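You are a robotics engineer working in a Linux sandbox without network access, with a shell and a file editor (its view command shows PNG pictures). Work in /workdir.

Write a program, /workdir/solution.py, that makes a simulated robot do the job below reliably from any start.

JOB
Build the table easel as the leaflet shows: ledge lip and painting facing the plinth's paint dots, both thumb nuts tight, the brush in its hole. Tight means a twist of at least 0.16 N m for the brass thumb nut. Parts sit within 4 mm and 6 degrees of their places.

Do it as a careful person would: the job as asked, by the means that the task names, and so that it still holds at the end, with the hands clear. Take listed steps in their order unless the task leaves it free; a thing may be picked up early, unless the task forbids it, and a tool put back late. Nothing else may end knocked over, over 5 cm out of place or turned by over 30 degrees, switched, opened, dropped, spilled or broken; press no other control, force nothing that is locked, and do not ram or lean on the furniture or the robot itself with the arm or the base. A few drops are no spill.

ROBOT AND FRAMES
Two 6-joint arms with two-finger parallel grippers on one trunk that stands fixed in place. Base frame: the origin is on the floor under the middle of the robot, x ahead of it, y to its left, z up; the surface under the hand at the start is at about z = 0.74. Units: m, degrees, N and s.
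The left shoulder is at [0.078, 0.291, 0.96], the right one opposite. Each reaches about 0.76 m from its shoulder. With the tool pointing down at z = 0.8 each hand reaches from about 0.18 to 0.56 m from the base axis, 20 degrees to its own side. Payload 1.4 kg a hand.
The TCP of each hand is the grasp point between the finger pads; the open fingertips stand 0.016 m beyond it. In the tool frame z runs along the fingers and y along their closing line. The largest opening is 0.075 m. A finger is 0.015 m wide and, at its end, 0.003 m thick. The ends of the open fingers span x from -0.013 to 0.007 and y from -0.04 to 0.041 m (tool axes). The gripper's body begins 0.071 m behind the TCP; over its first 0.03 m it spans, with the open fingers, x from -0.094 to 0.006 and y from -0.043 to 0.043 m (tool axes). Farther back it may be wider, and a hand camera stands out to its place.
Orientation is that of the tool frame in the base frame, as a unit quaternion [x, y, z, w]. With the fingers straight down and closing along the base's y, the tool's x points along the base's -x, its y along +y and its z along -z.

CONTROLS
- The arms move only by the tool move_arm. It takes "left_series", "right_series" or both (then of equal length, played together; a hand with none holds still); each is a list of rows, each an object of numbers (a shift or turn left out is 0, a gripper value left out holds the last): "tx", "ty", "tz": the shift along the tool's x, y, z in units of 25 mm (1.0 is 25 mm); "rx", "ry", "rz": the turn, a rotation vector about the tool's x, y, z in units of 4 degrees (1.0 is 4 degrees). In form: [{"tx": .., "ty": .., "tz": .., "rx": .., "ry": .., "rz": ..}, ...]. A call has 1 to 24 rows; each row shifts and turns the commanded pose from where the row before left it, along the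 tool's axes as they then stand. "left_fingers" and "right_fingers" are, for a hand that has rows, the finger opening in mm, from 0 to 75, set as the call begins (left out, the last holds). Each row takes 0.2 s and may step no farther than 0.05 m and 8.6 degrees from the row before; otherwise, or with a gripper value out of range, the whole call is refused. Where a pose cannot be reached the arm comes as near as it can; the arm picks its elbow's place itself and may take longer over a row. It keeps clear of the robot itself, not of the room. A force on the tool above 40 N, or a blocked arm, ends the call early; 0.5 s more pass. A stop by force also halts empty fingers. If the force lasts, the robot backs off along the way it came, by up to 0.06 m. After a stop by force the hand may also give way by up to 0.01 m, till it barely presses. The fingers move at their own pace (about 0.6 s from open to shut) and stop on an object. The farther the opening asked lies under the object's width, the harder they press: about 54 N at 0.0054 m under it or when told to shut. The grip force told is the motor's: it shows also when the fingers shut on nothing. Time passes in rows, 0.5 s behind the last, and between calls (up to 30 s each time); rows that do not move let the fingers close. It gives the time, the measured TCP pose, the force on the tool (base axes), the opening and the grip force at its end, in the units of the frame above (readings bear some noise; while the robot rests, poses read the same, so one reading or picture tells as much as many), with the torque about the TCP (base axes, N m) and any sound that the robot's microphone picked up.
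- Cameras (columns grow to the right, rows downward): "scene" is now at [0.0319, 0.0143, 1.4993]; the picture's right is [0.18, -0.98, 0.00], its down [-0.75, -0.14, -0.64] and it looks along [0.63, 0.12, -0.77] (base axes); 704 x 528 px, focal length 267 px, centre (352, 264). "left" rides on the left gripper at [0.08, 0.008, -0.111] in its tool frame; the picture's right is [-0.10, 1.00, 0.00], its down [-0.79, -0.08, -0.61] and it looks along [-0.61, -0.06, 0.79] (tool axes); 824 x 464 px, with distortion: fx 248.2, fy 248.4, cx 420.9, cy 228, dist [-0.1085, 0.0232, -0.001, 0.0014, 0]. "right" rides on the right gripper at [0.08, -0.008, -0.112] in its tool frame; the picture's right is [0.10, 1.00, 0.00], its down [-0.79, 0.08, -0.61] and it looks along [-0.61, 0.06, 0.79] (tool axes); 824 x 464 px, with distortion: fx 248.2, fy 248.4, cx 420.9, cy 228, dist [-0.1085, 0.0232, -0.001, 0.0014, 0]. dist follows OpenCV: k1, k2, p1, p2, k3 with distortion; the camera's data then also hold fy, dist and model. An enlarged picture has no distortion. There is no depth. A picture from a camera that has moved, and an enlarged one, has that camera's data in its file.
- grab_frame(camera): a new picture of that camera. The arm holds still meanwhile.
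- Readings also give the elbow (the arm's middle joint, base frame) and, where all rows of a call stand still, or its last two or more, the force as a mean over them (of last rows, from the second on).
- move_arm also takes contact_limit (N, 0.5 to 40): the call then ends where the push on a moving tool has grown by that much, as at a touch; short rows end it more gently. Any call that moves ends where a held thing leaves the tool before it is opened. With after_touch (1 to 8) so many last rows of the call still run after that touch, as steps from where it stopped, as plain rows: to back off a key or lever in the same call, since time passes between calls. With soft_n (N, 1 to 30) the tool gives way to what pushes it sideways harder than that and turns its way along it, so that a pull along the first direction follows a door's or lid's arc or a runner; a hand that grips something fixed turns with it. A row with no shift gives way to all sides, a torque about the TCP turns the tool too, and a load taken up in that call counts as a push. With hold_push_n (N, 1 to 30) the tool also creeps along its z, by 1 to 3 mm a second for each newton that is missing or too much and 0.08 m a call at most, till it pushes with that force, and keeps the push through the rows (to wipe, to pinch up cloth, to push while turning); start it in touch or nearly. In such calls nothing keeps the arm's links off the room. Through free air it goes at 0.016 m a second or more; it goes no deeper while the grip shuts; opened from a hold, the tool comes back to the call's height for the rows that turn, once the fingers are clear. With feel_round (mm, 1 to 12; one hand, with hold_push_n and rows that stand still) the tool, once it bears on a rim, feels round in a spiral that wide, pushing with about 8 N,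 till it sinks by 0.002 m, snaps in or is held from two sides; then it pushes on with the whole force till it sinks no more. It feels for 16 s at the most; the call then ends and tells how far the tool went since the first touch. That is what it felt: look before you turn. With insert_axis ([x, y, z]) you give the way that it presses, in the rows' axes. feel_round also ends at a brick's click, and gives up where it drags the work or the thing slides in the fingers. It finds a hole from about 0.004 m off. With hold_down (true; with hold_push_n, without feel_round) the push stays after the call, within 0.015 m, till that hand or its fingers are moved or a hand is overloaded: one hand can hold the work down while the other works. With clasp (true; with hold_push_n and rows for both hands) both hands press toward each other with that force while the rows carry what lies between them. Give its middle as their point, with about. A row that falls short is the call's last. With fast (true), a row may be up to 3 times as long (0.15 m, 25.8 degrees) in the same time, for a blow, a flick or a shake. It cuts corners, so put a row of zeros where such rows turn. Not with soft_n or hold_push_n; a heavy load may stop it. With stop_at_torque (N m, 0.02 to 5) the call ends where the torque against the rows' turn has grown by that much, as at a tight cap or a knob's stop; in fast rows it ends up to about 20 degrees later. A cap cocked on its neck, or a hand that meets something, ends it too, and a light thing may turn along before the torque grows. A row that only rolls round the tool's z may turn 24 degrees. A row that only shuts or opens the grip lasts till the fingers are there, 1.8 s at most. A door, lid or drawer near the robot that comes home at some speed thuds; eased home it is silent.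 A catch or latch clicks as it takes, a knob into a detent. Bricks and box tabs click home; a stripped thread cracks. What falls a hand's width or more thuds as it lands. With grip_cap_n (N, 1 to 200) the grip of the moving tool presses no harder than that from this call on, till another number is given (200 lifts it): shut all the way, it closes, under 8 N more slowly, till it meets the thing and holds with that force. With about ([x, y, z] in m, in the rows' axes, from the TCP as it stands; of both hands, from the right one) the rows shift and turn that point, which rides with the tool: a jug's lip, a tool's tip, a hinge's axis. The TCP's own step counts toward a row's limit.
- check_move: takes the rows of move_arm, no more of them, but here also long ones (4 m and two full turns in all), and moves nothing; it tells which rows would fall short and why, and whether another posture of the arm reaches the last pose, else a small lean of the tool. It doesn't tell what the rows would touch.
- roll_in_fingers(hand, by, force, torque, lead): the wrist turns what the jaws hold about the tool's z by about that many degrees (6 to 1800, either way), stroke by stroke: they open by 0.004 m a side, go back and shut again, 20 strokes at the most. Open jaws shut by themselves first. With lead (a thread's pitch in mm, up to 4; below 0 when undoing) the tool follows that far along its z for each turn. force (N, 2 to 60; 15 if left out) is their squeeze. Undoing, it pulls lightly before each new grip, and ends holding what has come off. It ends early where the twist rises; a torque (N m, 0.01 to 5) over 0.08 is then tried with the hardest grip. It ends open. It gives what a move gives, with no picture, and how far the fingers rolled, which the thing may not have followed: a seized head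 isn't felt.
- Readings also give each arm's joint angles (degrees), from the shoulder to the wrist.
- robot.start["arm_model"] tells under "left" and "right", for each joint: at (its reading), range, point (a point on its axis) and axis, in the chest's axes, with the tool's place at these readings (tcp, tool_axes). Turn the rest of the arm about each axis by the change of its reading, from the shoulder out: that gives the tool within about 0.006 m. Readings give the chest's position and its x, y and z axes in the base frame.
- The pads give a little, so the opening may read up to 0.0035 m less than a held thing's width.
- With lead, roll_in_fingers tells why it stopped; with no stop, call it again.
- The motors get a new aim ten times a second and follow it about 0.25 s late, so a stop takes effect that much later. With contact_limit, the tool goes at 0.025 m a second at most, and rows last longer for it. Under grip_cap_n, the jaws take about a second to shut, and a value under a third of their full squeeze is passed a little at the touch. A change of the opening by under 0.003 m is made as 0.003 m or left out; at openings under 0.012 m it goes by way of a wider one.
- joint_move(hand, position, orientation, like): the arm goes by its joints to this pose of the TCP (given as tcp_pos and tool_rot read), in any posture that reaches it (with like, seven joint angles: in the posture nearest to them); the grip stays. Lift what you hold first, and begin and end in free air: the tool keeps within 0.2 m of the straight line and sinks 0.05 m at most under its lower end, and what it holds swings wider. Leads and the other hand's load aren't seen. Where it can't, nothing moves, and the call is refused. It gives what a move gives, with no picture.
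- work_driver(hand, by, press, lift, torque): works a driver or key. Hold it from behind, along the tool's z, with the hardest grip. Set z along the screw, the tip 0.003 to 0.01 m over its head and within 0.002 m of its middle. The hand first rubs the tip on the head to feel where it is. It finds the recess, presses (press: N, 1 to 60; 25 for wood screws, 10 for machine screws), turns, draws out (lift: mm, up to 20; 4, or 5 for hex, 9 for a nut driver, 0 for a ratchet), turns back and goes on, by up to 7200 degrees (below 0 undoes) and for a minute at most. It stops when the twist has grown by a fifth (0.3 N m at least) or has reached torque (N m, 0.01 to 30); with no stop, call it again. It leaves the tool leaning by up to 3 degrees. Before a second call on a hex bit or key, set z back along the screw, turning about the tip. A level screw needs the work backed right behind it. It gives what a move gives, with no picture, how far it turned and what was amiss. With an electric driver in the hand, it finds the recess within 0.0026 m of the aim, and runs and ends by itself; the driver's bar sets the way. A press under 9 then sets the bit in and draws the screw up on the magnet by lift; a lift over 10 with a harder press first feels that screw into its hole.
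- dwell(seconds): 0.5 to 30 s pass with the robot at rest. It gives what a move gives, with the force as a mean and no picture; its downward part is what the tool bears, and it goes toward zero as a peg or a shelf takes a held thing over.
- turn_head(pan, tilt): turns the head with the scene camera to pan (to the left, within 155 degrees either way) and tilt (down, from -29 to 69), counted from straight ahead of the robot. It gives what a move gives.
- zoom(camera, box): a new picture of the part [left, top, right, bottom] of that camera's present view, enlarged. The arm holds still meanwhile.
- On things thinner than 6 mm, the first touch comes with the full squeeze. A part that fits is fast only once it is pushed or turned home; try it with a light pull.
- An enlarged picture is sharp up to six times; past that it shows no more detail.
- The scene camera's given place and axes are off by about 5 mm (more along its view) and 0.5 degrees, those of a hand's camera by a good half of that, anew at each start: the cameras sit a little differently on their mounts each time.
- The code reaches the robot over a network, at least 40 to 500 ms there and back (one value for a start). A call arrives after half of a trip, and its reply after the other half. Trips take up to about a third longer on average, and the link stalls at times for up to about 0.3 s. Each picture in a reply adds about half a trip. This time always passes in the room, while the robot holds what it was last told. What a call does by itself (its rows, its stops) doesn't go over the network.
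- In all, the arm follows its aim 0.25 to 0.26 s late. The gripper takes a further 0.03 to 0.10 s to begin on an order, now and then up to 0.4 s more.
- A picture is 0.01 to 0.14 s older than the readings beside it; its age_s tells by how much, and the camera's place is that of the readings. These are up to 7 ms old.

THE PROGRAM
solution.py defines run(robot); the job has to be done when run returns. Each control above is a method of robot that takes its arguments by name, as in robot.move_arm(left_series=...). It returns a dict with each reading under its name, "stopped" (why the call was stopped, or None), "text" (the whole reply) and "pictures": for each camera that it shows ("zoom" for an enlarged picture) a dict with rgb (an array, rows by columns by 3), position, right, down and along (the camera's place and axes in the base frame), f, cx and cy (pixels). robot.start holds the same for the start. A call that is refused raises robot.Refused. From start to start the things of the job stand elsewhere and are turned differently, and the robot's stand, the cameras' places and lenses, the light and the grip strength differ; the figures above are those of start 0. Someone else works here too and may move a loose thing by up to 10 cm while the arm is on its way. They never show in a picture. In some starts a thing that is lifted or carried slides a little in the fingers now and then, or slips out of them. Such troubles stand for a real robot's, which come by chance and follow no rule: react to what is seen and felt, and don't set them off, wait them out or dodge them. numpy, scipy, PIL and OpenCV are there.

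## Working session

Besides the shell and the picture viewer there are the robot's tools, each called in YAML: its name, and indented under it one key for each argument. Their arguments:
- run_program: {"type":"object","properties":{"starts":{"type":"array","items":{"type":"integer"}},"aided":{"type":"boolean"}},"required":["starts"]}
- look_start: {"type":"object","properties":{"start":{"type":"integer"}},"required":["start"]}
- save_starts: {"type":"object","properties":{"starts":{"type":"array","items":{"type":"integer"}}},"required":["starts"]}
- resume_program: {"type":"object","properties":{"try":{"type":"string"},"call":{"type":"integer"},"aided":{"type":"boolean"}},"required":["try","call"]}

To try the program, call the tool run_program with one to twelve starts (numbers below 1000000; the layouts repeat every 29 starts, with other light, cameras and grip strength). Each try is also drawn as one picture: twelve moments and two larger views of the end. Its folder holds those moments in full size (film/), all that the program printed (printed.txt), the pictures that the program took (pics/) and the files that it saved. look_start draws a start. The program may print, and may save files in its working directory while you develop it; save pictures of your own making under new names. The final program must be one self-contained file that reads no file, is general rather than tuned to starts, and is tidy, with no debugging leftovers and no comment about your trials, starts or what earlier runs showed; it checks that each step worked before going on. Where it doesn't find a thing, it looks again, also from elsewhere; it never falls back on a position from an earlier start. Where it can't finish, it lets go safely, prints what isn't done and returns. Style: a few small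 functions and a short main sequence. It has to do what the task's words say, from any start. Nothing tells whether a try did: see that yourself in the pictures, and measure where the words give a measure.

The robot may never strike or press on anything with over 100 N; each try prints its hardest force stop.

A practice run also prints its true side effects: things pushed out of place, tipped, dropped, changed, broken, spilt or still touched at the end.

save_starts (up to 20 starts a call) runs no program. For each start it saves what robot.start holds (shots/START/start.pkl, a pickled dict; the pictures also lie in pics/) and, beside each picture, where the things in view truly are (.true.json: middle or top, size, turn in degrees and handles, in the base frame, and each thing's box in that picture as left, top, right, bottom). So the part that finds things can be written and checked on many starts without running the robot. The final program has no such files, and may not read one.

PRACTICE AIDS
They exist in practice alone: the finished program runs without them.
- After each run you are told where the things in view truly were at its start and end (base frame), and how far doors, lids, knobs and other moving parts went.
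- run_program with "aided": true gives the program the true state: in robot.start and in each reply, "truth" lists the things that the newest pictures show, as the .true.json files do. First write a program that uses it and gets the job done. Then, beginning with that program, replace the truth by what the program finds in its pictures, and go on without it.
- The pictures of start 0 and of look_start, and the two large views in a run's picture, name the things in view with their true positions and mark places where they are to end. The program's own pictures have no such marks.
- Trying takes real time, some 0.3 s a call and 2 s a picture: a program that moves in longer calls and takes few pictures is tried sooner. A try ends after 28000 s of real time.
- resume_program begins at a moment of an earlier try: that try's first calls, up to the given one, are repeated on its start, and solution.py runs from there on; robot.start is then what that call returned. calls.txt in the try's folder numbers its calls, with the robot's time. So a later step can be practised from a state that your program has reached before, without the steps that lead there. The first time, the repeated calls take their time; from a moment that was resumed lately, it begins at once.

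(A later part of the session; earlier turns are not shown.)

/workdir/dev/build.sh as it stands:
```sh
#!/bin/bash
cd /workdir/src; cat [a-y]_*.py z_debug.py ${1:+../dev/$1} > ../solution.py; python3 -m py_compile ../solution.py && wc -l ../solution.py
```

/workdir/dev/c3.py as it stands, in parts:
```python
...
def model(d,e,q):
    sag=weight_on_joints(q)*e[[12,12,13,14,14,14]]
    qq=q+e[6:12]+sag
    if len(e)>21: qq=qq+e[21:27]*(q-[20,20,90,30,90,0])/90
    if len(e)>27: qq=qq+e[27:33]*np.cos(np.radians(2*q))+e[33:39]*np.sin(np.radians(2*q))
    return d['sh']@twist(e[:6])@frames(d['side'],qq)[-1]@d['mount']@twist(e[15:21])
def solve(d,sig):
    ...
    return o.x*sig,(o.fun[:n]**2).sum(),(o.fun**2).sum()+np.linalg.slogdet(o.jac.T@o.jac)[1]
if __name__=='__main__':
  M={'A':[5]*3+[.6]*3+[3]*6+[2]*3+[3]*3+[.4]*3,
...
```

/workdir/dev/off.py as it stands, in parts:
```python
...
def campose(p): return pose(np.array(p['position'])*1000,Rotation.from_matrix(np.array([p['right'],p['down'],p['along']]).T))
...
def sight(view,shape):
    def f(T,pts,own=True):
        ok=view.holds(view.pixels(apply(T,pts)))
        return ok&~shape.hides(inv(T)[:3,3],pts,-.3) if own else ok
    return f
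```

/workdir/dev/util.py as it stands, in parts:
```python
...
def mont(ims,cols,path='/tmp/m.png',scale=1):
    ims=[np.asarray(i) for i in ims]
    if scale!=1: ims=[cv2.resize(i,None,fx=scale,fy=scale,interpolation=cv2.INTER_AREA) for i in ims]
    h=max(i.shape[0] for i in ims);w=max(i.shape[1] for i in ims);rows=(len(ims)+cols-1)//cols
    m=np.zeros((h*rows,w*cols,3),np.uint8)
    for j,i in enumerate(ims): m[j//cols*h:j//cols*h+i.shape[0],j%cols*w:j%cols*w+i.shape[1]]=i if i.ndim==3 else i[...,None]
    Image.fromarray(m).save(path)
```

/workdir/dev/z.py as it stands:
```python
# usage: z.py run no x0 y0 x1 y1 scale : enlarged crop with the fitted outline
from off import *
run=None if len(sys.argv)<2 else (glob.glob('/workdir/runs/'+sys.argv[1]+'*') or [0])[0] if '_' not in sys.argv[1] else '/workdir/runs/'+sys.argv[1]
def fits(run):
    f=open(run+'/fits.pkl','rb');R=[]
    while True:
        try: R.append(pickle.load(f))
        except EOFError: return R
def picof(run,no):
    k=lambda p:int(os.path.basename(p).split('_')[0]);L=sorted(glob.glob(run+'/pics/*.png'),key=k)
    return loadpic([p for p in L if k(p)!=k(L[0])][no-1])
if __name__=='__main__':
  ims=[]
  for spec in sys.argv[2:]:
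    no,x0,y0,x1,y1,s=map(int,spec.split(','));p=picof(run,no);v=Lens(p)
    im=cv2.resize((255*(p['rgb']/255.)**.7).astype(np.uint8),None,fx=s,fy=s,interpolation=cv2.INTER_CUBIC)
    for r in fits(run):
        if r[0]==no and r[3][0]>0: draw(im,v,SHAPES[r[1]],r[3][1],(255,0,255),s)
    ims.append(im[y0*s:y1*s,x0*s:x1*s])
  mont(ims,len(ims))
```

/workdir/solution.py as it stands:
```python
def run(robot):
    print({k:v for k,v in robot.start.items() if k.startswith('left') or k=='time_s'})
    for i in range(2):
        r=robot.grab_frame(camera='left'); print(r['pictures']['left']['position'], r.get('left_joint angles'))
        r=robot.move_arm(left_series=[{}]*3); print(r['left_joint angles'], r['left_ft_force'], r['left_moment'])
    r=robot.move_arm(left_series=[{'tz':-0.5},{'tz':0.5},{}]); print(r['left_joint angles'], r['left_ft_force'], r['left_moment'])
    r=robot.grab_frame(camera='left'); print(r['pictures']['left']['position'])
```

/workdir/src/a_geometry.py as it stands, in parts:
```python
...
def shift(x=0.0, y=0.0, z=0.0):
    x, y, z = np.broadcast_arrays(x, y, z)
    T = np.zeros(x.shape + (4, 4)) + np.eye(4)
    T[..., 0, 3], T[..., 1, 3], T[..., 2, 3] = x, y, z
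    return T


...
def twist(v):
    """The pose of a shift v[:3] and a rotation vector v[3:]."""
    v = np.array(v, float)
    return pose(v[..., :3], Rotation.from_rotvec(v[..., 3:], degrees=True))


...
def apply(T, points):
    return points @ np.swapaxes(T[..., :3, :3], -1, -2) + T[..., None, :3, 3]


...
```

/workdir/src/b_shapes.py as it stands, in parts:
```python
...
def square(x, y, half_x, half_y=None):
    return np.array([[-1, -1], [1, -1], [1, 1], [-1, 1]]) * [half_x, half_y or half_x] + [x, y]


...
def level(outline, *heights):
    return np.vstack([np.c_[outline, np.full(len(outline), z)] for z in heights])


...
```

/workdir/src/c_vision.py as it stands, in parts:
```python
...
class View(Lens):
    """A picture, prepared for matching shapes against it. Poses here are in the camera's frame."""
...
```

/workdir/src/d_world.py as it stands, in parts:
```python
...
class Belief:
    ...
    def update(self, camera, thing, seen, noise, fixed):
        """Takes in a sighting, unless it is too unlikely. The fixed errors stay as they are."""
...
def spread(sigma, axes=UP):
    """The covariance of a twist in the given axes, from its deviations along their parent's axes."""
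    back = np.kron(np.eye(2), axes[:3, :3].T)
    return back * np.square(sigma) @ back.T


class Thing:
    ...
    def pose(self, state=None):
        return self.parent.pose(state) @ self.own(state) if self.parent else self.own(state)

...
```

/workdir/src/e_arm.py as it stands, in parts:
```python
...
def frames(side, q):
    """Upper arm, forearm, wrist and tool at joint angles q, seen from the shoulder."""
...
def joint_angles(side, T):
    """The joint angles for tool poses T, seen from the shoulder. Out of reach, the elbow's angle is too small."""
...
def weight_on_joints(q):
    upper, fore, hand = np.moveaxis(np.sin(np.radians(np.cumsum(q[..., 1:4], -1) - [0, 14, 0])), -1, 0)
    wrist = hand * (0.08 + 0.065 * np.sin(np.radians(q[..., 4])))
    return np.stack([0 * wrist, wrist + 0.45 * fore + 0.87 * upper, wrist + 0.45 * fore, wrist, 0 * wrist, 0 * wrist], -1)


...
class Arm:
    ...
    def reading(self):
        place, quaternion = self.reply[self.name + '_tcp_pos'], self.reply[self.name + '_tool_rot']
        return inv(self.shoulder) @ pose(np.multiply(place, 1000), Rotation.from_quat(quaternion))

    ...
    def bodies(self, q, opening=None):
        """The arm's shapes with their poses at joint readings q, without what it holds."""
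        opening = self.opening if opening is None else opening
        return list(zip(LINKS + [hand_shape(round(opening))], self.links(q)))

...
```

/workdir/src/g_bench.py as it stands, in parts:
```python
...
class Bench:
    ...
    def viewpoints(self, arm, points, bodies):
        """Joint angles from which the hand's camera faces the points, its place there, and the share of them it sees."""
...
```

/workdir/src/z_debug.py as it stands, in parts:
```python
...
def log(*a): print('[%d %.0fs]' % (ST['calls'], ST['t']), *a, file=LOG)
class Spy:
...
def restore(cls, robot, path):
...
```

resume_program:
  try: "029_start4"
  call: 53

```text
start 4: the program ran to its end; ended at 109 s after 6 calls; force stops 0; side effects: none; picture: runs/030_start4/film.png
truly, at the start (base frame, m): easel upright middle [0.325, -0.158, 0.764], turned -44.0 degrees; square spacer middle [0.231, 0.124, 0.752], turned 46.0 degrees; easel upright middle [0.385, -0.158, 0.764], turned -44.0 degrees; square spacer middle [0.455, -0.175, 0.76], turned -90.0 degrees; easel ledge middle [0.302, 0.449, 0.766], turned -95.0 degrees; painted canvas middle [0.529, 0.43, 0.798], turned -95.0 degrees; grooved clamp bar middle [0.383, 0.443, 0.764], turned -95.0 degrees; top rail middle [0.453, 0.437, 0.761], turned -95.0 degrees; chubby brush middle [0.525, -0.215, 0.815], turned -90.0 degrees; brass thumb nut middle [0.267, -0.161, 0.755], turned -115.0 degrees; brass thumb nut middle [0.623, -0.21, 0.747], turned 130.0 degrees; easel plinth middle [0.425, 0.145, 0.753], turned -90.0 degrees; upright board middle [0.405, -0.155, 0.755], turned -90.0 degrees; ledge board middle [0.398, 0.441, 0.751], turned -95.0 degrees
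truly, at the end (base frame, m): easel upright middle [0.325, -0.158, 0.764], turned -44.0 degrees; square spacer middle [0.231, 0.124, 0.752], turned 46.0 degrees; easel upright middle [0.385, -0.158, 0.764], turned -44.0 degrees; square spacer middle [0.455, -0.175, 0.76], turned -90.0 degrees; easel ledge middle [0.302, 0.449, 0.766], turned -95.0 degrees; painted canvas middle [0.529, 0.43, 0.798], turned -95.0 degrees; grooved clamp bar middle [0.383, 0.443, 0.764], turned -95.0 degrees; top rail middle [0.453, 0.437, 0.761], turned -95.0 degrees; chubby brush middle [0.525, -0.215, 0.815], turned -90.0 degrees; brass thumb nut middle [0.267, -0.161, 0.755], turned -115.0 degrees; brass thumb nut middle [0.623, -0.21, 0.747], turned 130.0 degrees; easel plinth middle [0.425, 0.145, 0.753], turned -90.0 degrees; easel leaflet middle [0.747, 0.159, 0.873], turned -92.0 degrees; ledge board middle [0.398, 0.441, 0.751], turned -95.0 degrees; upright board middle [0.405, -0.155, 0.755], turned -90.0 degrees
{'time_s': 104.4, 'left_tcp_pos': [0.5159, 0.1519, 0.8186], 'left_tool_rot': [0.027, 0.999, 0.023, 0.023], 'left_ft_force': [2.9, -0.5, 1.1], 'left_moment': [0.03, 0.07, -0.02], 'left_width': 0.075, 'left_grip_force': 0.0, 'left_joint angles': [17.8, 66.4, 0.0, 38.4, 73.3, 93.3, 14.6], 'left_elbow': [0.3088, 0.2201, 1.0652], "left joints allow a turn about the tool's z of": [130.0, -100.0]}
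[0.4324 0.1581 0.9259] None
[17.8, 66.5, 0.0, 38.9, 72.6, 93.3, 14.6] [1.9, -0.5, 1.2] [-0.06, 0.06, -0.04]
[0.4314 0.1585 0.9245] None
[17.8, 66.5, 0.0, 39.0, 72.6, 93.3, 14.6] [2.2, -0.9, 1.5] [-0.02, 0.07, -0.05]
[17.9, 66.4, 0.0, 39.9, 72.2, 93.3, 14.7] [-1.8, 0.9, 0.0] [-0.02, 0.02, 0.03]
[0.43   0.1584 0.9216]
```

```bash
cd /workdir/dev; ls ../runs/030_start4/pics | head -20; python3 - <<'E'
from util import *
L=sorted(glob.glob('/workdir/runs/030_start4/pics/*left*.png'))
print(L);mont([Image.open(f).convert('RGB') for f in L[-4:]],2,scale=0.6)
E
```

```text
069_left.json
069_left.png
071_left.json
071_left.png
074_left.json
074_left.png
['/workdir/runs/030_start4/pics/069_left.png', '/workdir/runs/030_start4/pics/071_left.png', '/workdir/runs/030_start4/pics/074_left.png']
```

View /tmp/m.png

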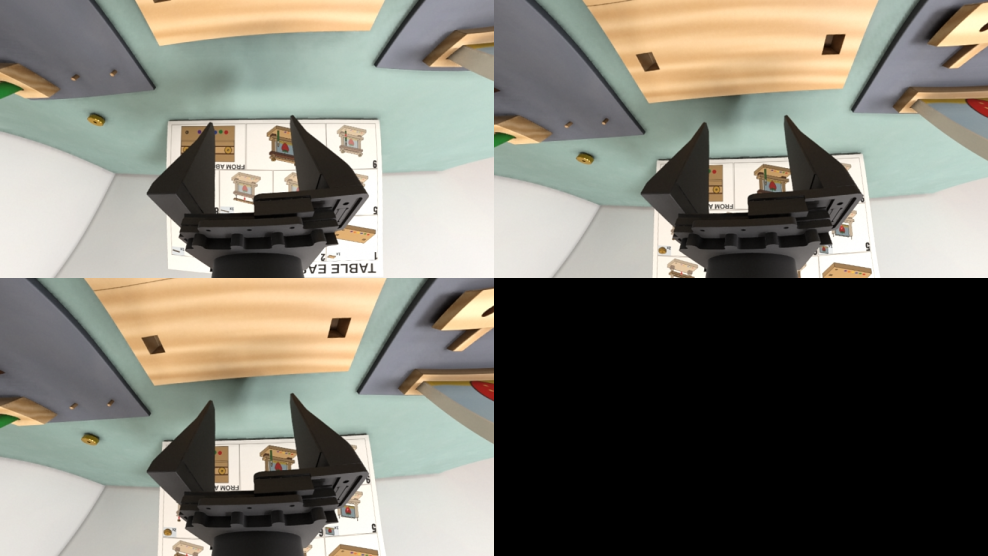

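```bash
cd /workdir; cat > dev/e5.py <<'E'
def run(robot):
    robot = Spy(robot); b = restore(Builder, robot, '/workdir/runs/029_start4/s3.state'); arm = b.arms[0]
    arm.reply = robot.start; arm.aim = arm.reading(); arm.q = joint_angles(arm.side, arm.aim)
    out = []
    def burst(tag, waits):
        for w in waits:
            time.sleep(w); r = robot.grab_frame(camera='left'); out.append((tag, r.get('time_s'), r['pictures']['left']))
    burst('first', [0] * 8)
    Q = []
    for i in range(4):
        q, _, share = b.viewpoints(arm, apply(b.plinth.pose(), level(square(0, 0, 50, 85), 3)), b.bodies(arm)); Q.append(q[share >= 0.75])
    Q = np.vstack(Q)
    for k, want in enumerate((130, 37, 100, 42, 140, 50, 70, 38, 110, 60)):
        q = Q[np.argsort(abs(Q[:, 2] - want))[k % 3]]
        try: b.go(arm, q)
        except Trouble: continue
        log('at', arm.q, ST['t']); burst(k, [0, 0.2, 0.4, 1.0])
    pickle.dump(out, open('burst.pkl', 'wb'))
E
dev/build.sh e5.py
```

```text
1728 ../solution.py
```

resume_program:
  try: "029_start4"
  call: 53

```text
start 4: the program ran to its end; ended at 164 s after 55 calls; force stops 0; side effects: none; picture: runs/031_start4/film.png
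truly, at the start (base frame, m): easel upright middle [0.325, -0.158, 0.764], turned -44.0 degrees; square spacer middle [0.231, 0.124, 0.752], turned 46.0 degrees; easel upright middle [0.385, -0.158, 0.764], turned -44.0 degrees; square spacer middle [0.455, -0.175, 0.76], turned -90.0 degrees; easel ledge middle [0.302, 0.449, 0.766], turned -95.0 degrees; painted canvas middle [0.529, 0.43, 0.798], turned -95.0 degrees; grooved clamp bar middle [0.383, 0.443, 0.764], turned -95.0 degrees; top rail middle [0.453, 0.437, 0.761], turned -95.0 degrees; chubby brush middle [0.525, -0.215, 0.815], turned -90.0 degrees; brass thumb nut middle [0.267, -0.161, 0.755], turned -115.0 degrees; brass thumb nut middle [0.623, -0.21, 0.747], turned 130.0 degrees; easel plinth middle [0.425, 0.145, 0.753], turned -90.0 degrees; upright board middle [0.405, -0.155, 0.755], turned -90.0 degrees; ledge board middle [0.398, 0.441, 0.751], turned -95.0 degrees
truly, at the end (base frame, m): easel upright middle [0.325, -0.158, 0.764], turned -44.0 degrees; square spacer middle [0.231, 0.124, 0.752], turned 46.0 degrees; easel upright middle [0.385, -0.158, 0.764], turned -44.0 degrees; square spacer middle [0.455, -0.175, 0.76], turned -90.0 degrees; easel ledge middle [0.302, 0.449, 0.766], turned -95.0 degrees; painted canvas middle [0.529, 0.43, 0.798], turned -95.0 degrees; grooved clamp bar middle [0.383, 0.443, 0.764], turned -95.0 degrees; top rail middle [0.453, 0.437, 0.761], turned -95.0 degrees; chubby brush middle [0.525, -0.215, 0.815], turned -90.0 degrees; brass thumb nut middle [0.267, -0.161, 0.755], turned -115.0 degrees; brass thumb nut middle [0.623, -0.21, 0.747], turned 130.0 degrees; easel plinth middle [0.425, 0.145, 0.753], turned -90.0 degrees; upright board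 middle [0.405, -0.155, 0.755], turned -90.0 degrees; easel leaflet middle [0.747, 0.159, 0.873], turned -92.0 degrees; ledge board middle [0.398, 0.441, 0.751], turned -95.0 degrees
```

```bash
cd /workdir/dev; export OMP_NUM_THREADS=1 OPENBLAS_NUM_THREADS=1; cat ../runs/031_start4/log.txt | cut -c1-150; cat > c6.py <<'E'
from c3 import *
d=[d for d in D if d['s']==4 and d['name']=='left'][0]
e=solve(d,[15]*3+[.6]*3+[.5]*3+[3]*3+[1]*3+[3]*3+[.4]*3)[0];print(e)
B=pickle.load(open('/workdir/runs/031_start4/burst.pkl','rb'));S=SHAPES['plinth'];out=[]
for tag,t,p in B:
    q=joint_angles(-1,inv(d['sh'])@campose(p)@inv(d['mount']));C=model(d,e,q);v=View(p,None);T=inv(C)@d['P']
    best=max((fit(v,S,T,spread([s,s,s,a,a,a]),sight(v,S)) for s,a in [(3,.5),(6,1),(10,2),(20,3),(20,3),(30,4)]*2),key=lambda r:r[2])
    A=C@inv(d['mount']@twist(e[15:21]));Bt=d['P']@inv(best[0])@inv(d['mount']@twist(e[15:21]))
    qt=joint_angles(-1,inv(d['sh'])@Bt)
    print(tag,q.round(1),'%.2f'%best[2],(Bt-A)[:3,3].round(1),Rotation.from_matrix(Bt[:3,:3]@A[:3,:3].T).as_rotvec(degrees=True).round(1),'dq',(qt-q).round(1));out.append((tag,q,best))
pickle.dump(out,open('b4.pkl','wb'))
E
python3 c6.py
```

```text
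[59 110s]    REPLY move_arm stopped in row 9 (left hand): the arm was blocked; the commanded pose is now the measured one {'stops so far': 1, 'stopped
[59 110s] TROUBLE the left arm stopped in row 9 (left hand): the arm was blocked; the commanded pose is now the measured one ['run', 'go', 'follow', '
[60 113s]    REPLY move_arm None {'stops so far': 1}
[60 113s] at [8.7 60.6 44.8 83.3 66.1 24.4] 113.1
[65 118s]    REPLY move_arm None {'stops so far': 1}
[65 118s] at [29.7 32.3 101.2 38.5 120.8 58.2] 118.5
[70 124s]    REPLY move_arm None {'stops so far': 1}
[70 124s] at [22.1 63.0 40.7 81.4 79.7 19.8] 123.7
[75 130s]    REPLY move_arm None {'stops so far': 1}
[75 130s] at [25.2 -9.6 141.5 13.5 90.4 -45.9] 129.7
[80 135s]    REPLY move_arm None {'stops so far': 1}
[80 135s] at [23.7 47.3 46.7 83.3 94.7 -33.3] 134.7
[85 140s]    REPLY move_arm None {'stops so far': 1}
[85 140s] at [19.0 39.6 67.4 78.7 90.8 4.7] 139.7
[90 144s]    REPLY move_arm None {'stops so far': 1}
[90 144s] at [8.7 59.9 44.8 82.5 66.0 24.7] 144.5
[95 150s]    REPLY move_arm None {'stops so far': 1}
[96 154s]    REPLY move_arm None {'stops so far': 1}
[96 154s] at [51.3 6.6 108.7 48.1 121.9 -106.1] 153.9
[101 161s]    REPLY move_arm None {'stops so far': 1}
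[101 161s] at [41.0 50.0 59.4 77.2 125.0 21.0] 161.2
[-34.43   8.51  -0.62   0.23  -0.22  -0.06   0.04  -0.78  -0.26  -7.33  -0.51   3.82   0.23   0.2    0.49   1.1   -2.26   6.58   0.29   0.05  -0.1 ]
first [17.8 66.7 37.9 73.1 93.3 14.6] 0.29 [-22.6 -21.6 -32.7] [-1.5  1.1  3. ] dq [  3.  -14.2  33.6 -26.7  -1.    9.9]
first [17.8 66.7 38.  73.  93.3 14.6] 0.28 [-30.4 -17.3 -34. ] [-2.9  1.   1.4] dq [  2.4 -16.5  38.4 -29.8  -2.5   8. ]
first [17.8 66.7 38.  73.  93.3 14.6] 1.00 [14.3 -4.8 20.9] [-1.6 -5.   0.1] dq [  0.4 -16.6  25.6 -22.3  -0.1   4.1]
first [17.8 66.7 38.  73.  93.3 14.6] 1.00 [ 8.9 -2.9 15.6] [-1.3 -3.9  0.1] dq [  0.4 -16.6  26.8 -22.5  -0.1   4.1]
first [17.8 66.7 38.  72.9 93.3 14.6] 1.00 [ 1.6 -0.6  8.6] [-0.7 -2.5  0.1] dq [  0.5 -16.5  28.1 -22.3  -0.    4.2]
first [17.8 66.7 38.1 72.9 93.3 14.6] 1.00 [-4.1  1.3  3.5] [-0.4 -1.4  0.1] dq [  0.5 -16.5  29.3 -22.3  -0.    4.2]
first [17.8 66.7 38.4 72.9 93.3 14.6] 1.00 [-10.    3.   -1.2] [-0.  -0.3  0.1] dq [  0.5 -16.4  30.2 -22.2  -0.1   4.3]
first [17.8 66.7 38.5 72.9 93.3 14.6] 1.00 [-10.2   3.2  -1.6] [-0.1 -0.2  0.1] dq [  0.4 -16.4  30.2 -22.2  -0.1   4.2]
1 [ 8.8 60.7 44.8 83.  66.1 24.4] 1.00 [14.3 -0.7 12.6] [-0.4 -3.7  0.1] dq [ -0.4 -12.9  19.1 -18.   -0.1   3.4]
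1 [ 8.8 60.4 45.5 82.1 66.1 24.9] 0.92 [-0.8  1.3 -0.6] [ 0.1 -0.6  0.1] dq [ -0.4 -12.8  22.4 -18.1  -0.1   3.4]
1 [ 8.8 60.3 46.4 82.  66.1 24.9] 0.86 [-3.7  2.2 -2.1] [ 0.1 -0.1  0.1] dq [ -0.4 -12.9  22.9 -18.2  -0.1   3.3]
1 [ 8.8 60.3 46.3 82.  66.1 24.9] 0.86 [-3.7  2.2 -2.1] [ 0.1 -0.2  0.1] dq [ -0.4 -12.9  23.  -18.2  -0.1   3.3]
2 [ 29.7  32.3 101.1  38.6 120.9  58.3] 0.87 [-8.9  4.9 -5. ] [0.8 1.3 0.2] dq [ 1.7 -7.  11.  -9.7  0.3  5.7]
2 [ 29.7  32.2 100.7  38.6 120.8  58.3] 0.88 [-0.3 -0.6  1.5] [0.  0.  0.2] dq [ 1.8 -6.9  9.3 -9.6  0.3  5.7]
2 [ 29.7  32.2 100.7  38.6 120.8  58.3] 0.88 [-0.3 -0.5  1.6] [0.  0.  0.2] dq [ 1.8 -6.9  9.3 -9.5  0.3  5.7]
2 [ 29.8  32.2 100.7  38.6 120.8  58.3] 0.87 [-0.3 -0.5  1.6] [-0.   0.   0.1] dq [ 1.8 -6.9  9.3 -9.6  0.3  5.7]
3 [22.1 63.1 40.4 81.  79.7 19.8] 1.00 [18.4 -8.2 20.9] [-1.9 -5.2 -0.1] dq [  0.9 -14.6  21.  -20.1   0.1   4.4]
3 [22.1 63.1 40.4 80.9 79.7 19.8] 0.98 [ 8.6 -4.  11. ] [-1.1 -3.1 -0.1] dq [  0.9 -14.7  23.4 -20.2   0.1   4.5]
3 [22.1 63.2 40.7 80.9 79.7 19.8] 0.97 [-6.5  2.3 -1.9] [ 0.1 -0.3 -0.2] dq [  0.9 -14.9  27.  -20.5   0.1   4.4]
3 [22.1 63.1 40.8 80.9 79.7 19.8] 0.97 [-6.9  2.4 -2.1] [ 0.2 -0.3 -0.1] dq [  0.9 -14.9  27.  -20.5   0.1   4.4]
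4 [ 25.3  -9.5 141.8  13.5  90.5 -45.8] 0.91 [-16.    8.2 -20.2] [1.4 2.9 0.2] dq [ 2.2 -9.6  9.4 -4.8  1.2  5.3]
4 [ 25.3  -9.5 141.7  13.5  90.5 -45.8] 0.91 [-3.6  2.1 -5.1] [0.2 0.7 0.1] dq [ 2.  -9.6  7.  -4.8  1.   5.2]
4 [ 25.3  -9.4 141.2  13.4  90.6 -45.8] 0.92 [0.4 0.3 0.9] [-0.3 -0.   0.1] dq [ 1.9 -9.8  6.2 -4.8  0.8  5.1]
4 [ 25.3  -9.4 141.2  13.4  90.6 -45.8] 0.94 [0.4 0.1 0.9] [-0.3 -0.   0.1] dq [ 2.  -9.8  6.1 -4.8  0.9  5.2]
5 [ 23.7  47.6  46.   83.3  94.8 -33.2] 1.00 [12.3 -7.  14.5] [-1.7 -2.7 -0.2] dq [  1.  -11.5  15.2 -15.   -0.4   4.5]
5 [ 23.7  47.7  46.2  83.1  94.8 -33.2] 1.00 [ 3.4 -3.3  2.3] [-0.5 -0.4 -0.2] dq [  1.1 -11.4  17.7 -15.   -0.4   4.6]
5 [ 23.7  47.7  46.6  83.1  94.8 -33.2] 1.00 [-0.8 -1.5 -1.7] [-0.2  0.1 -0.3] dq [  1.1 -11.9  19.4 -15.6  -0.3   4.6]
5 [ 23.7  47.7  46.6  83.1  94.8 -33.2] 1.00 [-0.6 -1.3 -1.9] [-0.3  0.2 -0.3] dq [  1.1 -11.8  19.4 -15.5  -0.4   4.5]
6 [19.  39.7 67.2 78.9 90.9  4.7] 0.86 [ 1.8 -2.3  0.3] [ 0.  -0.1 -0.2] dq [  0.9  -9.   13.2 -12.5  -0.1   4.4]
6 [19.  39.7 67.2 78.9 90.9  4.7] 0.86 [ 1.7 -2.4  0.3] [ 0.1 -0.2 -0.2] dq [  1.   -9.1  13.3 -12.5  -0.    4.5]
6 [19.  39.7 67.2 78.9 90.9  4.7] 0.85 [ 1.9 -2.2  0.2] [ 0.  -0.1 -0.2] dq [  0.9  -9.   13.2 -12.5  -0.1   4.4]
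6 [19.  39.7 67.2 78.9 90.9  4.7] 0.84 [ 1.8 -2.2  0.2] [ 0.  -0.1 -0.2] dq [  0.9  -9.   13.2 -12.5  -0.1   4.4]
7 [ 8.7 60.  45.3 82.5 66.  24.7] 0.90 [-4.3  0.3 -1.9] [ 0.1 -0.3 -0.2] dq [ -0.1 -13.2  23.4 -18.4  -0.1   3.3]
7 [ 8.7 60.  45.4 82.5 66.  24.7] 0.90 [-5.   0.4 -2.3] [ 0.1 -0.2 -0.2] dq [ -0.1 -13.3  23.6 -18.4  -0.1   3.3]
7 [ 8.7 60.  45.4 82.5 66.  24.7] 0.90 [-5.   0.4 -2.3] [ 0.1 -0.2 -0.3] dq [ -0.1 -13.2  23.5 -18.4  -0.1   3.3]
7 [ 8.7 60.  45.3 82.5 66.  24.7] 0.89 [-5.2  0.2 -2.4] [ 0.1 -0.2 -0.2] dq [ -0.1 -13.3  23.7 -18.5  -0.1   3.3]
8 [  51.4    6.8  108.5   47.9  122.  -106.1] 0.96 [ 1.  -2.4  0.4] [0.1 0.3 0.1] dq [ 4.5 -5.1  4.2 -4.4  1.4  8.6]
8 [  51.4    6.8  108.5   47.9  122.  -106.1] 0.96 [ 0.9 -2.5  0.4] [0.1 0.3 0.1] dq [ 4.5 -5.1  4.2 -4.4  1.4  8.6]
8 [  51.4    6.8  108.5   47.9  122.  -106.1] 0.96 [ 1.1 -2.4  0.4] [0.1 0.3 0.1] dq [ 4.4 -5.1  4.2 -4.4  1.4  8.6]
8 [  51.4    6.8  108.5   47.9  122.  -106.1] 0.97 [ 2.3 -2.3  0.5] [0.1 0.6 0.2] dq [ 4.2 -4.9  3.9 -4.2  1.1  8.4]
9 [ 40.9  50.2  58.9  77.5 125.1  21. ] 0.98 [-1.1 -2.1 -0.8] [-0.1 -0.2 -0.1] dq [  2.6  -8.5  14.2 -12.3  -0.1   6.7]
9 [ 40.9  50.2  58.9  77.5 125.1  21. ] 0.99 [-1.2 -2.2 -0.8] [-0.1 -0.3 -0.1] dq [  2.6  -8.5  14.2 -12.3  -0.1   6.7]
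9 [ 40.9  50.2  58.9  77.5 125.1  21. ] 0.98 [-0.9 -2.1 -0.8] [-0.1 -0.2 -0.1] dq [  2.6  -8.5  14.1 -12.2  -0.1   6.7]
9 [ 40.9  50.2  58.9  77.5 125.1  21. ] 0.99 [-1.1 -2.2 -0.8] [-0.1 -0.2 -0.1] dq [  2.6  -8.5  14.2 -12.3  -0.1   6.7]
```

```bash
cd /workdir/dev; export OMP_NUM_THREADS=1 OPENBLAS_NUM_THREADS=1; sed -n 52,82p ../runs/031_start4/calls.txt | tr '\n' ';'; echo; cat > c7.py <<'E'
import c3
from c3 import *
def lin(side,q,s):
    T=frames(side,q)[-1];return (joint_angles(side,shift(*(s*1e-3))@T)-q+180)%360*1e3-180e3
def jac(side,q):
    F=frames(side,q[...,None,:]+np.eye(7,6,-1)*1e-3)[-1]
    dp=(F[...,1:,:3,3]-F[...,:1,:3,3])/1e-3;dr=Rotation.from_matrix((F[...,1:,:3,:3]@np.swapaxes(F[...,:1,:3,:3],-1,-2)).reshape(-1,3,3)).as_rotvec().reshape(dp.shape)/1e-3
    return np.swapaxes(np.concatenate([dp/1000,dr],-1),-1,-2)/np.radians(1)
def dls(side,q,s,lam,w=1):
    J=jac(side,q)*np.array([1,1,1,w,w,w])[:,None];Jt=np.swapaxes(J,-1,-2)
    return np.degrees(Jt@np.linalg.solve(J@Jt+lam**2*np.eye(6),np.r_[s/1000,0,0,0][:,None]))[...,0]
def mk(lam,q0=None,w=1):
    def model(d,e,q):
        s=e[:3]
        if q0 is not None: s=s-(jac(d['side'],np.array(q0,float))@np.radians(e[6:12]*[0,0,0,1,1,1]))[:3]*1000
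        qq=q+e[6:12]+weight_on_joints(q)*e[[12,12,13,14,14,14]]+dls(d['side'],q,s,lam,w)
        return d['sh']@twist(np.r_[e[21:24] if len(e)>21 else np.zeros(3),e[3:6]])@frames(d['side'],qq)[-1]@d['mount']@twist(e[15:21])
    return model
d4=dict([d for d in D if d['s']==4 and d['name']=='left'][0])
B=pickle.load(open('b4.pkl','rb'));last={}
for tag,q,best in B: last[tag]=(q,best)
last[8]=[(q,b) for t,q,b in B if t==8][1]
d4.update(q=np.array([v[0] for v in last.values()]),seen=np.array([v[1][0] for v in last.values()]),noise=np.array([v[1][1]+spread([.4]*3+[.08]*3) for v in last.values()]))
if __name__=='__main__':
  for lam in (0.001,0.005,0.01,0.02,0.03):
    c3.model=m=mk(lam);o=solve(d4,[20]*3+[.5]*3+[.4,.4,.4,3,2,2]+[.7]*3+[3]*3+[.25]*3);print(lam,o[1:],o[0])
    if lam==0.001:
      for q,S in zip(d4['q'],d4['seen']):
        A=m(d4,o[0],q)@inv(d4['mount']);Bt=d4['P']@inv(S)@inv(d4['mount']);print(q.round(),(Bt-A)[:3,3],Rotation.from_matrix(Bt[:3,:3]@A[:3,:3].T).as_rotvec(degrees=True))
  c3.model=c3.__dict__['model'];E=[d for d in D if (d['s'],d['name']) not in ((4,'left'),(8,'right'))]
  for lam in (0.001,0.01,0.02):
    c3.model=mk(lam,[0,15,95,70,90,0]);o=[solve(d,[2]*3+[.5]*3+[.4,.4,.4,3,2,2]+[.7]*3+[3]*3+[.25]*3) for d in E]
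    print(lam,sum(v[2] for v in o),np.mean([v[1] for v in o]),'\n mean',np.mean([v[0] for v in o],0),'\n std',np.std([v[0] for v in o],0))
E
python3 c7.py
```

```text
52 100.1 s move_arm;53 104.4 s move_arm;54 104.5 s grab_frame;55 104.8 s grab_frame;56 105.0 s grab_frame;57 105.2 s grab_frame;58 105.5 s grab_frame;59 105.7 s grab_frame;60 106.0 s grab_frame;61 106.2 s grab_frame;62 109.8 s move_arm;63 113.1 s move_arm;64 113.3 s grab_frame;65 113.7 s grab_frame;66 114.3 s grab_frame;67 115.5 s grab_frame;68 118.5 s move_arm;69 118.6 s grab_frame;70 119.1 s grab_frame;71 119.7 s grab_frame;72 121.0 s grab_frame;73 123.7 s move_arm;74 123.9 s grab_frame;75 124.3 s grab_frame;76 124.9 s grab_frame;77 126.1 s grab_frame;78 129.7 s move_arm;79 129.9 s grab_frame;80 130.3 s grab_frame;81 130.9 s grab_frame;82 132.2 s grab_frame;
0.001 (np.float64(22.10935571368633), np.float64(110.0765009099214)) [-29.45   6.73   3.98  -0.01  -0.32  -0.14   0.09  -0.19   0.63  -8.7   -0.22   3.9    0.21   0.63  -0.     1.03   0.97   2.56   0.12  -0.01  -0.11]
[18. 67. 38. 73. 93. 15.] [1.85 0.55 0.53] [-0.07 -0.14  0.17]
[ 9. 60. 46. 82. 66. 25.] [ 0.01  1.02 -0.36] [-0.03 -0.14  0.08]
[ 30.  32. 101.  39. 121.  58.] [-0.44  1.81 -0.05] [-0.02  0.13  0.2 ]
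[22. 63. 41. 81. 80. 20.] [ 0.28 -1.28 -0.19] [ 0.16 -0.2  -0.12]
[ 25.  -9. 141.  13.  91. -46.] [-0.05  0.16  0.46] [ 0.04 -0.18  0.1 ]
[ 24.  48.  47.  83.  95. -33.] [-0.11 -0.94  0.13] [-0.15  0.15 -0.2 ]
[19. 40. 67. 79. 91.  5.] [-1.22 -0.69 -0.02] [ 0.07 -0.09 -0.12]
[ 9. 60. 45. 83. 66. 25.] [-1.04 -1.04 -0.33] [-0.03 -0.16 -0.24]
[  51.    7.  108.   48.  122. -106.] [-0.08 -0.75  0.08] [ 0.27 -0.1   0.15]
[ 41.  50.  59.  77. 125.  21.] [-1.78  0.31 -0.65] [ 0.01 -0.17  0.08]
0.005 (np.float64(20.15218404787418), np.float64(107.64517606942712)) [-29.84   6.78   4.1   -0.01  -0.32  -0.13   0.08  -0.16   0.59  -8.69  -0.22   3.88   0.21   0.59   0.01   0.96   0.87   2.71   0.12  -0.01  -0.1 ]
0.01 (np.float64(15.484448089084994), np.float64(101.83400116877968)) [-31.07   6.94   4.44  -0.02  -0.3   -0.1    0.06  -0.07   0.46  -8.64  -0.21   3.83   0.18   0.48   0.03   0.75   0.55   3.2    0.13   0.    -0.09]
0.02 (np.float64(17.54127796423536), np.float64(103.47758673563145)) [-35.66   7.33   5.75  -0.05  -0.25   0.02  -0.01   0.22   0.01  -8.46  -0.18   3.62   0.14   0.08   0.13   0.14  -0.9    4.93   0.16   0.03  -0.05]
0.03 (np.float64(82.95165794816933), np.float64(176.35850473465285)) [-41.85   7.37   7.95  -0.1   -0.15   0.2   -0.13   0.5   -0.58  -8.19  -0.15   3.31   0.18  -0.33   0.22  -0.21  -3.63   7.07   0.11   0.07  -0.01]
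0.001 1626.217106383302 10.51500058400437 
 mean [ 0.59  0.27  0.31 -0.1  -0.44 -0.01 -0.03  0.03  0.11  0.17 -0.4   0.21  0.13  0.28  0.27  0.39  0.26  0.48 -0.02  0.06  0.05] 
 std [0.65 1.64 0.75 0.42 0.22 0.16 0.1  0.12 0.13 2.41 1.12 1.65 0.17 0.17 0.14 1.51 2.17 3.85 0.16 0.11 0.07]
0.01 1624.3128933907094 10.483168322095757 
 mean [ 0.56  0.27  0.32 -0.1  -0.44 -0.01 -0.03  0.03  0.11  0.17 -0.4   0.21  0.13  0.28  0.27  0.39  0.24  0.49 -0.02  0.07  0.05] 
 std [0.62 1.64 0.74 0.42 0.22 0.16 0.1  0.12 0.13 2.41 1.12 1.65 0.17 0.17 0.15 1.51 2.17 3.85 0.16 0.11 0.07]
0.02 1623.156481299415 10.526897583555858 
 mean [ 0.5   0.25  0.35 -0.1  -0.44 -0.02 -0.03  0.04  0.1   0.16 -0.4   0.21  0.13  0.28  0.28  0.39  0.2   0.51 -0.02  0.07  0.05] 
 std [0.61 1.64 0.72 0.42 0.22 0.16 0.1  0.12 0.13 2.42 1.13 1.65 0.18 0.18 0.15 1.52 2.19 3.86 0.16 0.11 0.07]
```

```bash
cd /workdir/dev; export OMP_NUM_THREADS=1 OPENBLAS_NUM_THREADS=1; cat > c8.py <<'E'
from c7 import *
E=[d for d in D if (d['s'],d['name']) not in ((4,'left'),(8,'right'))]+[d4]
c3.model=mk(0.018);o=np.array([solve(d,[20]*3+[.5]*3+[.15,.15,.15,4,2,2]+[.5]*3+[3]*3+[.25]*3)[0] for d in E])
S=np.array([d['side'] for d in E])
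for d,v in zip(E,o): print(d['s'],d['name'][0],v[:3],v[9:12],v[3:6],v[12:15],v[15:18])
Y=o[:,:3].copy();Y[:,1]*=S
X=np.c_[o[:,9:12],np.ones(len(o))];c=np.linalg.lstsq(X,Y,rcond=None)[0];print(c,(Y-X@c).std(0))
print(-(jac(1,np.array([0,15,95,70,90,0.]))[:3,3:]*1000*np.radians(1)).T)
for s in (1,-1): print(s,o[S==s].mean(0),'\n',o[S==s].std(0))
E
python3 c8.py
```

```text
0 l [ 7.62 -1.98 -2.67] [ 1.71  0.59 -0.67] [ 0.3  -0.57  0.03] [0.1  0.52 0.35] [-2.26 -0.99  5.06]
0 r [-15.15  -0.11   4.41] [-3.66 -0.75 -2.23] [-0.59 -0.52 -0.08] [0.18 0.41 0.08] [-0.44  0.7  -2.21]
1 l [-5.39  2.98  0.49] [-1.35 -1.99  1.98] [ 0.52 -0.51  0.46] [0.28 0.11 0.05] [-0.41  1.21  2.57]
1 r [-4.67 -2.33  1.5 ] [-0.84 -1.69 -0.16] [-0.62 -0.49 -0.46] [0.18 0.04 0.17] [ 2.14  1.13 -3.28]
3 l [0.64 0.82 0.08] [-0.08  0.47  1.86] [ 0.22 -0.03 -0.13] [0.03 0.05 0.06] [ 3.18 -1.58 -3.02]
3 r [ 4.95 -3.88  0.83] [ 1.09 -1.65  0.97] [-0.38 -0.48 -0.37] [0.23 0.49 0.12] [-0.04 -3.58 -2.65]
4 r [-1.19  0.54  2.98] [-0.44 -0.51 -0.79] [-0.4  -0.12 -0.06] [0.14 0.17 0.13] [0.33 1.12 2.33]
5 l [ 0.2   2.99 -1.15] [-0.22 -1.8   1.87] [ 0.58 -0.74  0.43] [0.37 0.29 0.13] [-0.68  1.48 -0.82]
5 r [-3.87  0.98  3.16] [-1.03  1.01 -0.59] [-0.56 -0.41  0.21] [0.17 0.31 0.06] [0.35 2.72 3.51]
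6 l [ 1.08 -1.91 -1.1 ] [ 0.18  0.65 -0.69] [ 0.17 -0.39 -0.15] [0.24 0.44 0.22] [-1.5   0.63  1.72]
6 r [-17.9   -1.56   4.65] [-4.24  0.71  1.88] [-0.43 -0.47  0.29] [0.19 0.45 0.19] [ 0.58 -1.69  3.51]
8 l [20.67 -3.36 -4.23] [4.6  0.75 0.57] [ 0.2 -0.4  0.1] [0.25 0.23 0.05] [2.84 1.38 2.85]
9 l [ 6.54 -1.68 -3.09] [ 1.61  0.02 -2.44] [ 0.27 -0.37 -0.19] [-0.2  -0.01  0.17] [ 2.41 -0.78 -8.14]
9 r [ 7.9  -5.41 -1.24] [ 1.94 -2.51  4.2 ] [-0.86 -0.67 -0.63] [0.33 0.6  0.17] [-0.23  2.92  9.3 ]
10 l [15.2   4.7  -0.62] [ 3.38 -1.63 -0.94] [ 0.42 -0.2   0.14] [0.09 0.37 0.1 ] [ 2.29  1.33 -2.52]
10 r [-23.17  -0.29   4.62] [-5.8  -0.03 -1.04] [-0.65 -0.66  0.08] [0.42 0.21 0.12] [ 0.38 -2.12  1.89]
11 l [ 5.13  3.13 -0.36] [ 0.71 -0.7   2.22] [ 0.07 -0.04  0.06] [-0.27  0.38  0.31] [ 0.17  3.2  -4.21]
11 r [ 8.85 -1.02 -2.65] [ 1.82 -1.69 -1.09] [-0.63 -0.77 -0.28] [0.11 0.41 0.13] [-1.45 -0.94 -0.98]
12 l [3.44 1.06 0.7 ] [ 0.89 -0.54 -1.25] [ 0.4  -0.17  0.09] [-0.01  0.31  0.22] [1.36 4.19 3.71]
12 r [13.36  0.62  0.35] [3.65 0.41 1.32] [-0.15 -0.11  0.09] [-0.06  0.46  0.29] [-1.89 -3.31 -3.35]
13 l [-3.95 -0.14  0.51] [-0.96  1.75  1.08] [ 0.17 -0.22 -0.41] [0.18 0.15 0.19] [-0.47  1.21  4.46]
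13 r [5.96 0.8  0.38] [ 1.32  0.11 -1.26] [-0.42 -0.76  0.11] [0.33 0.51 0.15] [ 2.02 -4.1   0.15]
4 l [-34.54   7.23   5.06] [-8.43 -0.18  3.67] [-0.02 -0.21 -0.01] [0.18 0.21 0.07] [ 0.28 -0.54  4.54]
[[ 4.17  0.28 -0.73]
 [-0.04  1.39  0.  ]
 [ 0.01 -0.67 -0.1 ]
 [ 0.37 -0.26  0.46]] [0.84 1.19 1.41]
[[ 4.2  -0.   -0.77]
 [-0.    2.9  -0.  ]
 [-0.   -0.77 -0.  ]]
1 [-2.27 -1.06  1.73 -0.52 -0.5  -0.1  -0.01  0.02  0.07 -0.56 -0.6   0.11  0.2   0.37  0.14  0.16 -0.65  0.75  0.04  0.06  0.05] 
 [11.47  1.98  2.34  0.18  0.21  0.28  0.03  0.02  0.04  2.81  1.1   1.75  0.12  0.16  0.06  1.17  2.39  3.68  0.13  0.12  0.08]
-1 [ 1.39  1.15 -0.53  0.28 -0.32  0.03 -0.    0.02  0.03  0.17 -0.22  0.61  0.1   0.25  0.16  0.6   0.89  0.52 -0.07  0.07  0.03] 
 [12.95  3.02  2.25  0.17  0.21  0.24  0.02  0.02  0.04  3.07  1.11  1.73  0.18  0.15  0.1   1.71  1.63  4.03  0.17  0.08  0.05]
```

```bash
cd /workdir
for s in 1 9 3 5; do echo "== $s"; grep -h -B9 -A3 "REPLY.*held thing left" runs/029_start$s/log.txt | cut -c1-330; done; for s in 0 6 10 11 12 13; do grep -h "choose canvas\|PICKED canvas" runs/029_start$s/log.txt | tr '\n' ' '; echo; done
```

```text
== 1
[346 599s] SEATED ledge [25.3 -1.1 31.3] [0.3 -1.1 -0.7 -0.5 0.5 -0.2]
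[346 599s] STEP 9 fit ['canvas'] cpu 40
[346 599s]   choose canvas [577.0 297.8 798.0] 0.0 3.7 left tilt 40 skew 16
[350 608s]   obs canvas left v141 OK 0.86 [0.2 1.1 -0.5 0.3 -0.0 0.5] -> [577.4 298.4 797.8]
[352 611s]   obs canvas left v142 OK 0.87 [-0.6 -1.6 -0.2 0.3 0.2 -0.1] -> [577.1 298.2 797.9]
[357 621s]   settle 4 [2.6 -0.0 0.7] [-0.6 -0.3 0.4] droop [-0.5 0.3 -0.8 0.8 0.7 -0.5]
[361 627s]   obs canvas left v143 OK 0.87 [0.1 -0.9 -8.3 -0.9 -0.1 0.2] -> [572.3 299.4 820.7]
[361 627s] PICKED canvas left w 11.0 [-0.1 -16.8 39.2]
[362 627s]   obs plinth scene v144 OK 0.87 [-0.1 -0.1 -0.2 -0.0 -0.0 -0.0] -> [362.8 -6.4 766.0]
[365 639s]    REPLY move_arm stopped in row 10 (left hand): the held thing left the tool; the commanded pose is now the measured one {'heard': 'thud', 'stopped in row 10 (left hand)': 'the held thing left the tool; the commanded pose is now the measured one'}
[365 639s] TROUBLE the left arm stopped in row 10 (left hand): the held thing left the tool; the commanded pose is now the measured one ['carry', 'go', 'follow', 'trace', 'send', 'call']
[368 641s]   search canvas left v145 0.00 None
[370 646s]   search canvas scene v146 0.26 None
== 9
[279 504s] SEATED ledge [24.8 0.1 31.2] [-0.2 0.1 -0.8 0.2 0.8 -0.2]
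[279 504s] STEP 9 fit ['canvas'] cpu 34
[279 504s]   choose canvas [474.6 443.1 798.0] 0.0 0.1 left tilt 10 skew 0
[283 516s]   obs canvas left v126 OK 0.92 [1.1 1.2 0.6 0.6 -0.3 0.3] -> [475.2 443.5 797.8]
[285 518s]   obs canvas left v127 OK 0.94 [1.5 -1.9 1.0 0.4 -0.2 -0.3] -> [475.1 443.2 798.0]
[286 521s]   settle 0 [0.2 1.1 1.0] [-0.1 -0.1 -0.1] droop [0.3 0.1 -0.8 0.6 0.1 0.4]
[289 524s]   obs canvas left v128 OK 0.93 [1.1 -2.0 0.1 -0.0 -0.2 -0.0] -> [472.7 442.5 831.9]
[289 524s] PICKED canvas left w 11.0 [-0.3 4.2 37.3]
[290 524s]   obs plinth scene v129 OK 0.87 [-0.0 -0.5 0.0 -0.1 0.1 -0.0] -> [368.9 149.7 766.0]
[292 536s]    REPLY move_arm stopped in row 14 (left hand): the held thing left the tool; the commanded pose is now the measured one {'heard': 'thud', 'stopped in row 14 (left hand)': 'the held thing left the tool; the commanded pose is now the measured one'}
[292 536s] TROUBLE the left arm stopped in row 14 (left hand): the held thing left the tool; the commanded pose is now the measured one ['carry', 'go', 'follow', 'trace', 'send', 'call']
[295 538s]   search canvas left v130 0.00 None
[297 543s]   search canvas scene v131 0.35 None
== 3
[378 569s]   obs ledge right v152 OK 0.67 [1.5 1.2 -1.9 -0.2 0.9 -0.1] -> [382.5 -8.4 797.7]
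[378 569s]   obs ledge scene v153 OK 0.79 [-0.5 -0.5 -1.8 0.1 -0.2 0.1] -> [381.8 -8.8 796.5]
[378 569s]   inspect ledge 2 [-0.6 -0.2 -1.5] [-0.2 0.7 -0.1]
[378 569s] SEATED ledge [24.4 -0.1 30.5] [-0.6 -0.1 -1.5 -0.2 0.7 -0.2]
[378 569s] STEP 9 fit ['canvas'] cpu 40
[378 569s]   choose canvas [588.6 291.3 798.0] 0.0 3.1 left tilt 40 skew 16
[382 578s]   obs canvas left v154 OK 0.78 [0.2 1.2 -0.5 0.1 0.4 0.1] -> [589.2 291.8 797.9]
[384 580s]   obs canvas left v155 OK 0.81 [-0.6 -1.2 0.3 0.2 0.2 -0.1] -> [588.8 291.8 798.1]
[389 590s]   settle 4 [0.4 -0.2 3.2] [-0.4 -0.1 0.4] droop [-0.2 0.7 -0.8 0.4 -0.1 -0.1]
[391 594s]    REPLY move_arm stopped in row 7 (left hand): the held thing left the tool; the commanded pose is now the measured one {'stopped in row 7 (left hand)': 'the held thing left the tool; the commanded pose is now the measured one'}
[391 594s] TROUBLE the left arm stopped in row 7 (left hand): the held thing left the tool; the commanded pose is now the measured one ['pick', 'line', 'follow', 'trace', 'send', 'call']
[393 598s]   obs canvas left v156 FAIL 0.46 [0.8 0.3 -5.1 0.4 -0.1 0.6] -> [485.5 -36.1 818.8]
[393 598s]   obs canvas left v156 FAIL 0.40 [1.9 -1.9 2.5 15.7 0.2 -0.3] -> [485.5 -36.1 818.8]
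== 5
[308 546s]   obs ledge right v125 OK 0.63 [1.2 0.9 -1.4 -0.3 1.1 -0.1] -> [375.7 -4.1 797.9]
[308 546s]   obs ledge scene v126 OK 0.82 [-0.0 0.1 -1.5 -0.1 0.1 0.2] -> [375.4 -4.0 797.1]
[308 546s]   inspect ledge 2 [0.3 0.0 -0.9] [-0.1 0.9 0.2]
[308 546s] SEATED ledge [24.9 0.1 31.1] [-0.1 0.1 -0.9 -0.1 0.9 -0.1]
[308 546s] STEP 9 fit ['canvas'] cpu 39
[308 546s]   choose canvas [577.6 295.3 798.0] 0.0 3.7 left tilt 40 skew 16
[312 555s]   obs canvas left v127 OK 0.87 [-1.0 1.0 -0.3 0.3 -0.2 0.5] -> [576.9 295.6 797.8]
[314 558s]   obs canvas left v128 OK 0.83 [-0.4 -1.6 -0.5 0.3 0.1 -0.1] -> [576.6 295.4 797.9]
[319 569s]   settle 4 [1.0 0.3 1.6] [-0.2 -0.1 0.1] droop [0.1 -0.5 0.6 -0.2 -0.0 0.1]
[321 573s]    REPLY move_arm stopped in row 7 (left hand): the held thing left the tool; the commanded pose is now the measured one {'stopped in row 7 (left hand)': 'the held thing left the tool; the commanded pose is now the measured one'}
[321 573s] TROUBLE the left arm stopped in row 7 (left hand): the held thing left the tool; the commanded pose is now the measured one ['pick', 'line', 'follow', 'trace', 'send', 'call']
[323 578s]   obs canvas left v129 FAIL 0.46 [-0.8 2.9 -1.4 -1.4 -0.0 -0.0] -> [462.1 -39.4 824.0]
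[323 578s]   obs canvas left v129 FAIL 0.47 [-0.7 3.4 4.5 4.9 0.9 -0.2] -> [462.1 -39.4 824.0]
[305 484s]   choose canvas [576.5 444.5 797.9] 0.0 3.5 left tilt 10 skew -8 [320 511s] PICKED canvas left w 11.2 [0.3 36.7 31.4] 
[351 689s]   choose canvas [530.3 366.4 798.1] 0.0 0.2 left tilt 10 skew 0 [365 718s] PICKED canvas left w 11.1 [-0.1 2.2 34.9] 
[310 535s]   choose canvas [521.8 349.5 798.0] 0.0 0.1 left tilt 10 skew 0 [323 560s] PICKED canvas left w 11.0 [0.2 0.8 37.4] 
[309 525s]   choose canvas [482.4 493.9 798.0] 0.0 0.1 left tilt 10 skew 0 [316 542s]   choose canvas [482.3 492.2 798.0] 0.0 0.1 left tilt 10 skew 0 [326 558s] PICKED canvas left w 11.0 [-0.1 -1.4 38.1] 
[306 570s]   choose canvas [523.8 394.0 798.0] 0.0 0.1 left tilt 10 skew 0 [319 598s] PICKED canvas left w 11.0 [-0.0 1.8 38.8] 
[311 616s]   choose canvas [628.0 327.5 798.0] 0.0 inf left tilt 40 skew 0 [311 616s]   choose canvas [628.0 327.5 798.0] None 3.1 left tilt 40 skew -16 [322 637s] PICKED canvas left w 11.1 [0.3 -5.3 33.5] [330 660s]   choose canvas [472.0 107.4 790.0] 0.0 1.9 left tilt 0 skew -8 [340 677s] PICKED canvas left w 11.1 [0.5 19.6 35.2] 
```

```bash
cd /workdir/dev; export OMP_NUM_THREADS=1 OPENBLAS_NUM_THREADS=1; python3 - <<'E'
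from util import *
mont([Image.open('/workdir/runs/029_start%d/'%s+f).convert('RGB') for s,f in ((9,'v128.jpg'),(1,'v143.jpg'))]+[Image.fromarray(__import__('z').picof('/workdir/runs/029_start%d'%s,n)['rgb']) for s,n in ((9,130),(1,145),(9,131),(1,146))],2,scale=0.7)
E
sed -n 286,296p ../runs/029_start9/calls.txt | tr '\n' ';'; sed -n 358,368p ../runs/029_start1/calls.txt | tr '\n' ';'
```

```text
286 520.9 s move_arm;287 522.1 s move_arm;288 524.5 s move_arm;289 524.8 s zoom;290 525.3 s zoom;291 532.2 s move_arm;292 535.9 s move_arm;293 537.1 s move_arm;294 538.3 s move_arm;295 538.6 s grab_frame;296 543.4 s move_arm;358 623.0 s move_arm;359 625.3 s move_arm;360 626.8 s move_arm;361 627.0 s zoom;362 627.4 s zoom;363 632.4 s move_arm;364 636.5 s move_arm;365 639.1 s move_arm;366 640.3 s move_arm;367 641.4 s move_arm;368 641.6 s grab_frame;
```

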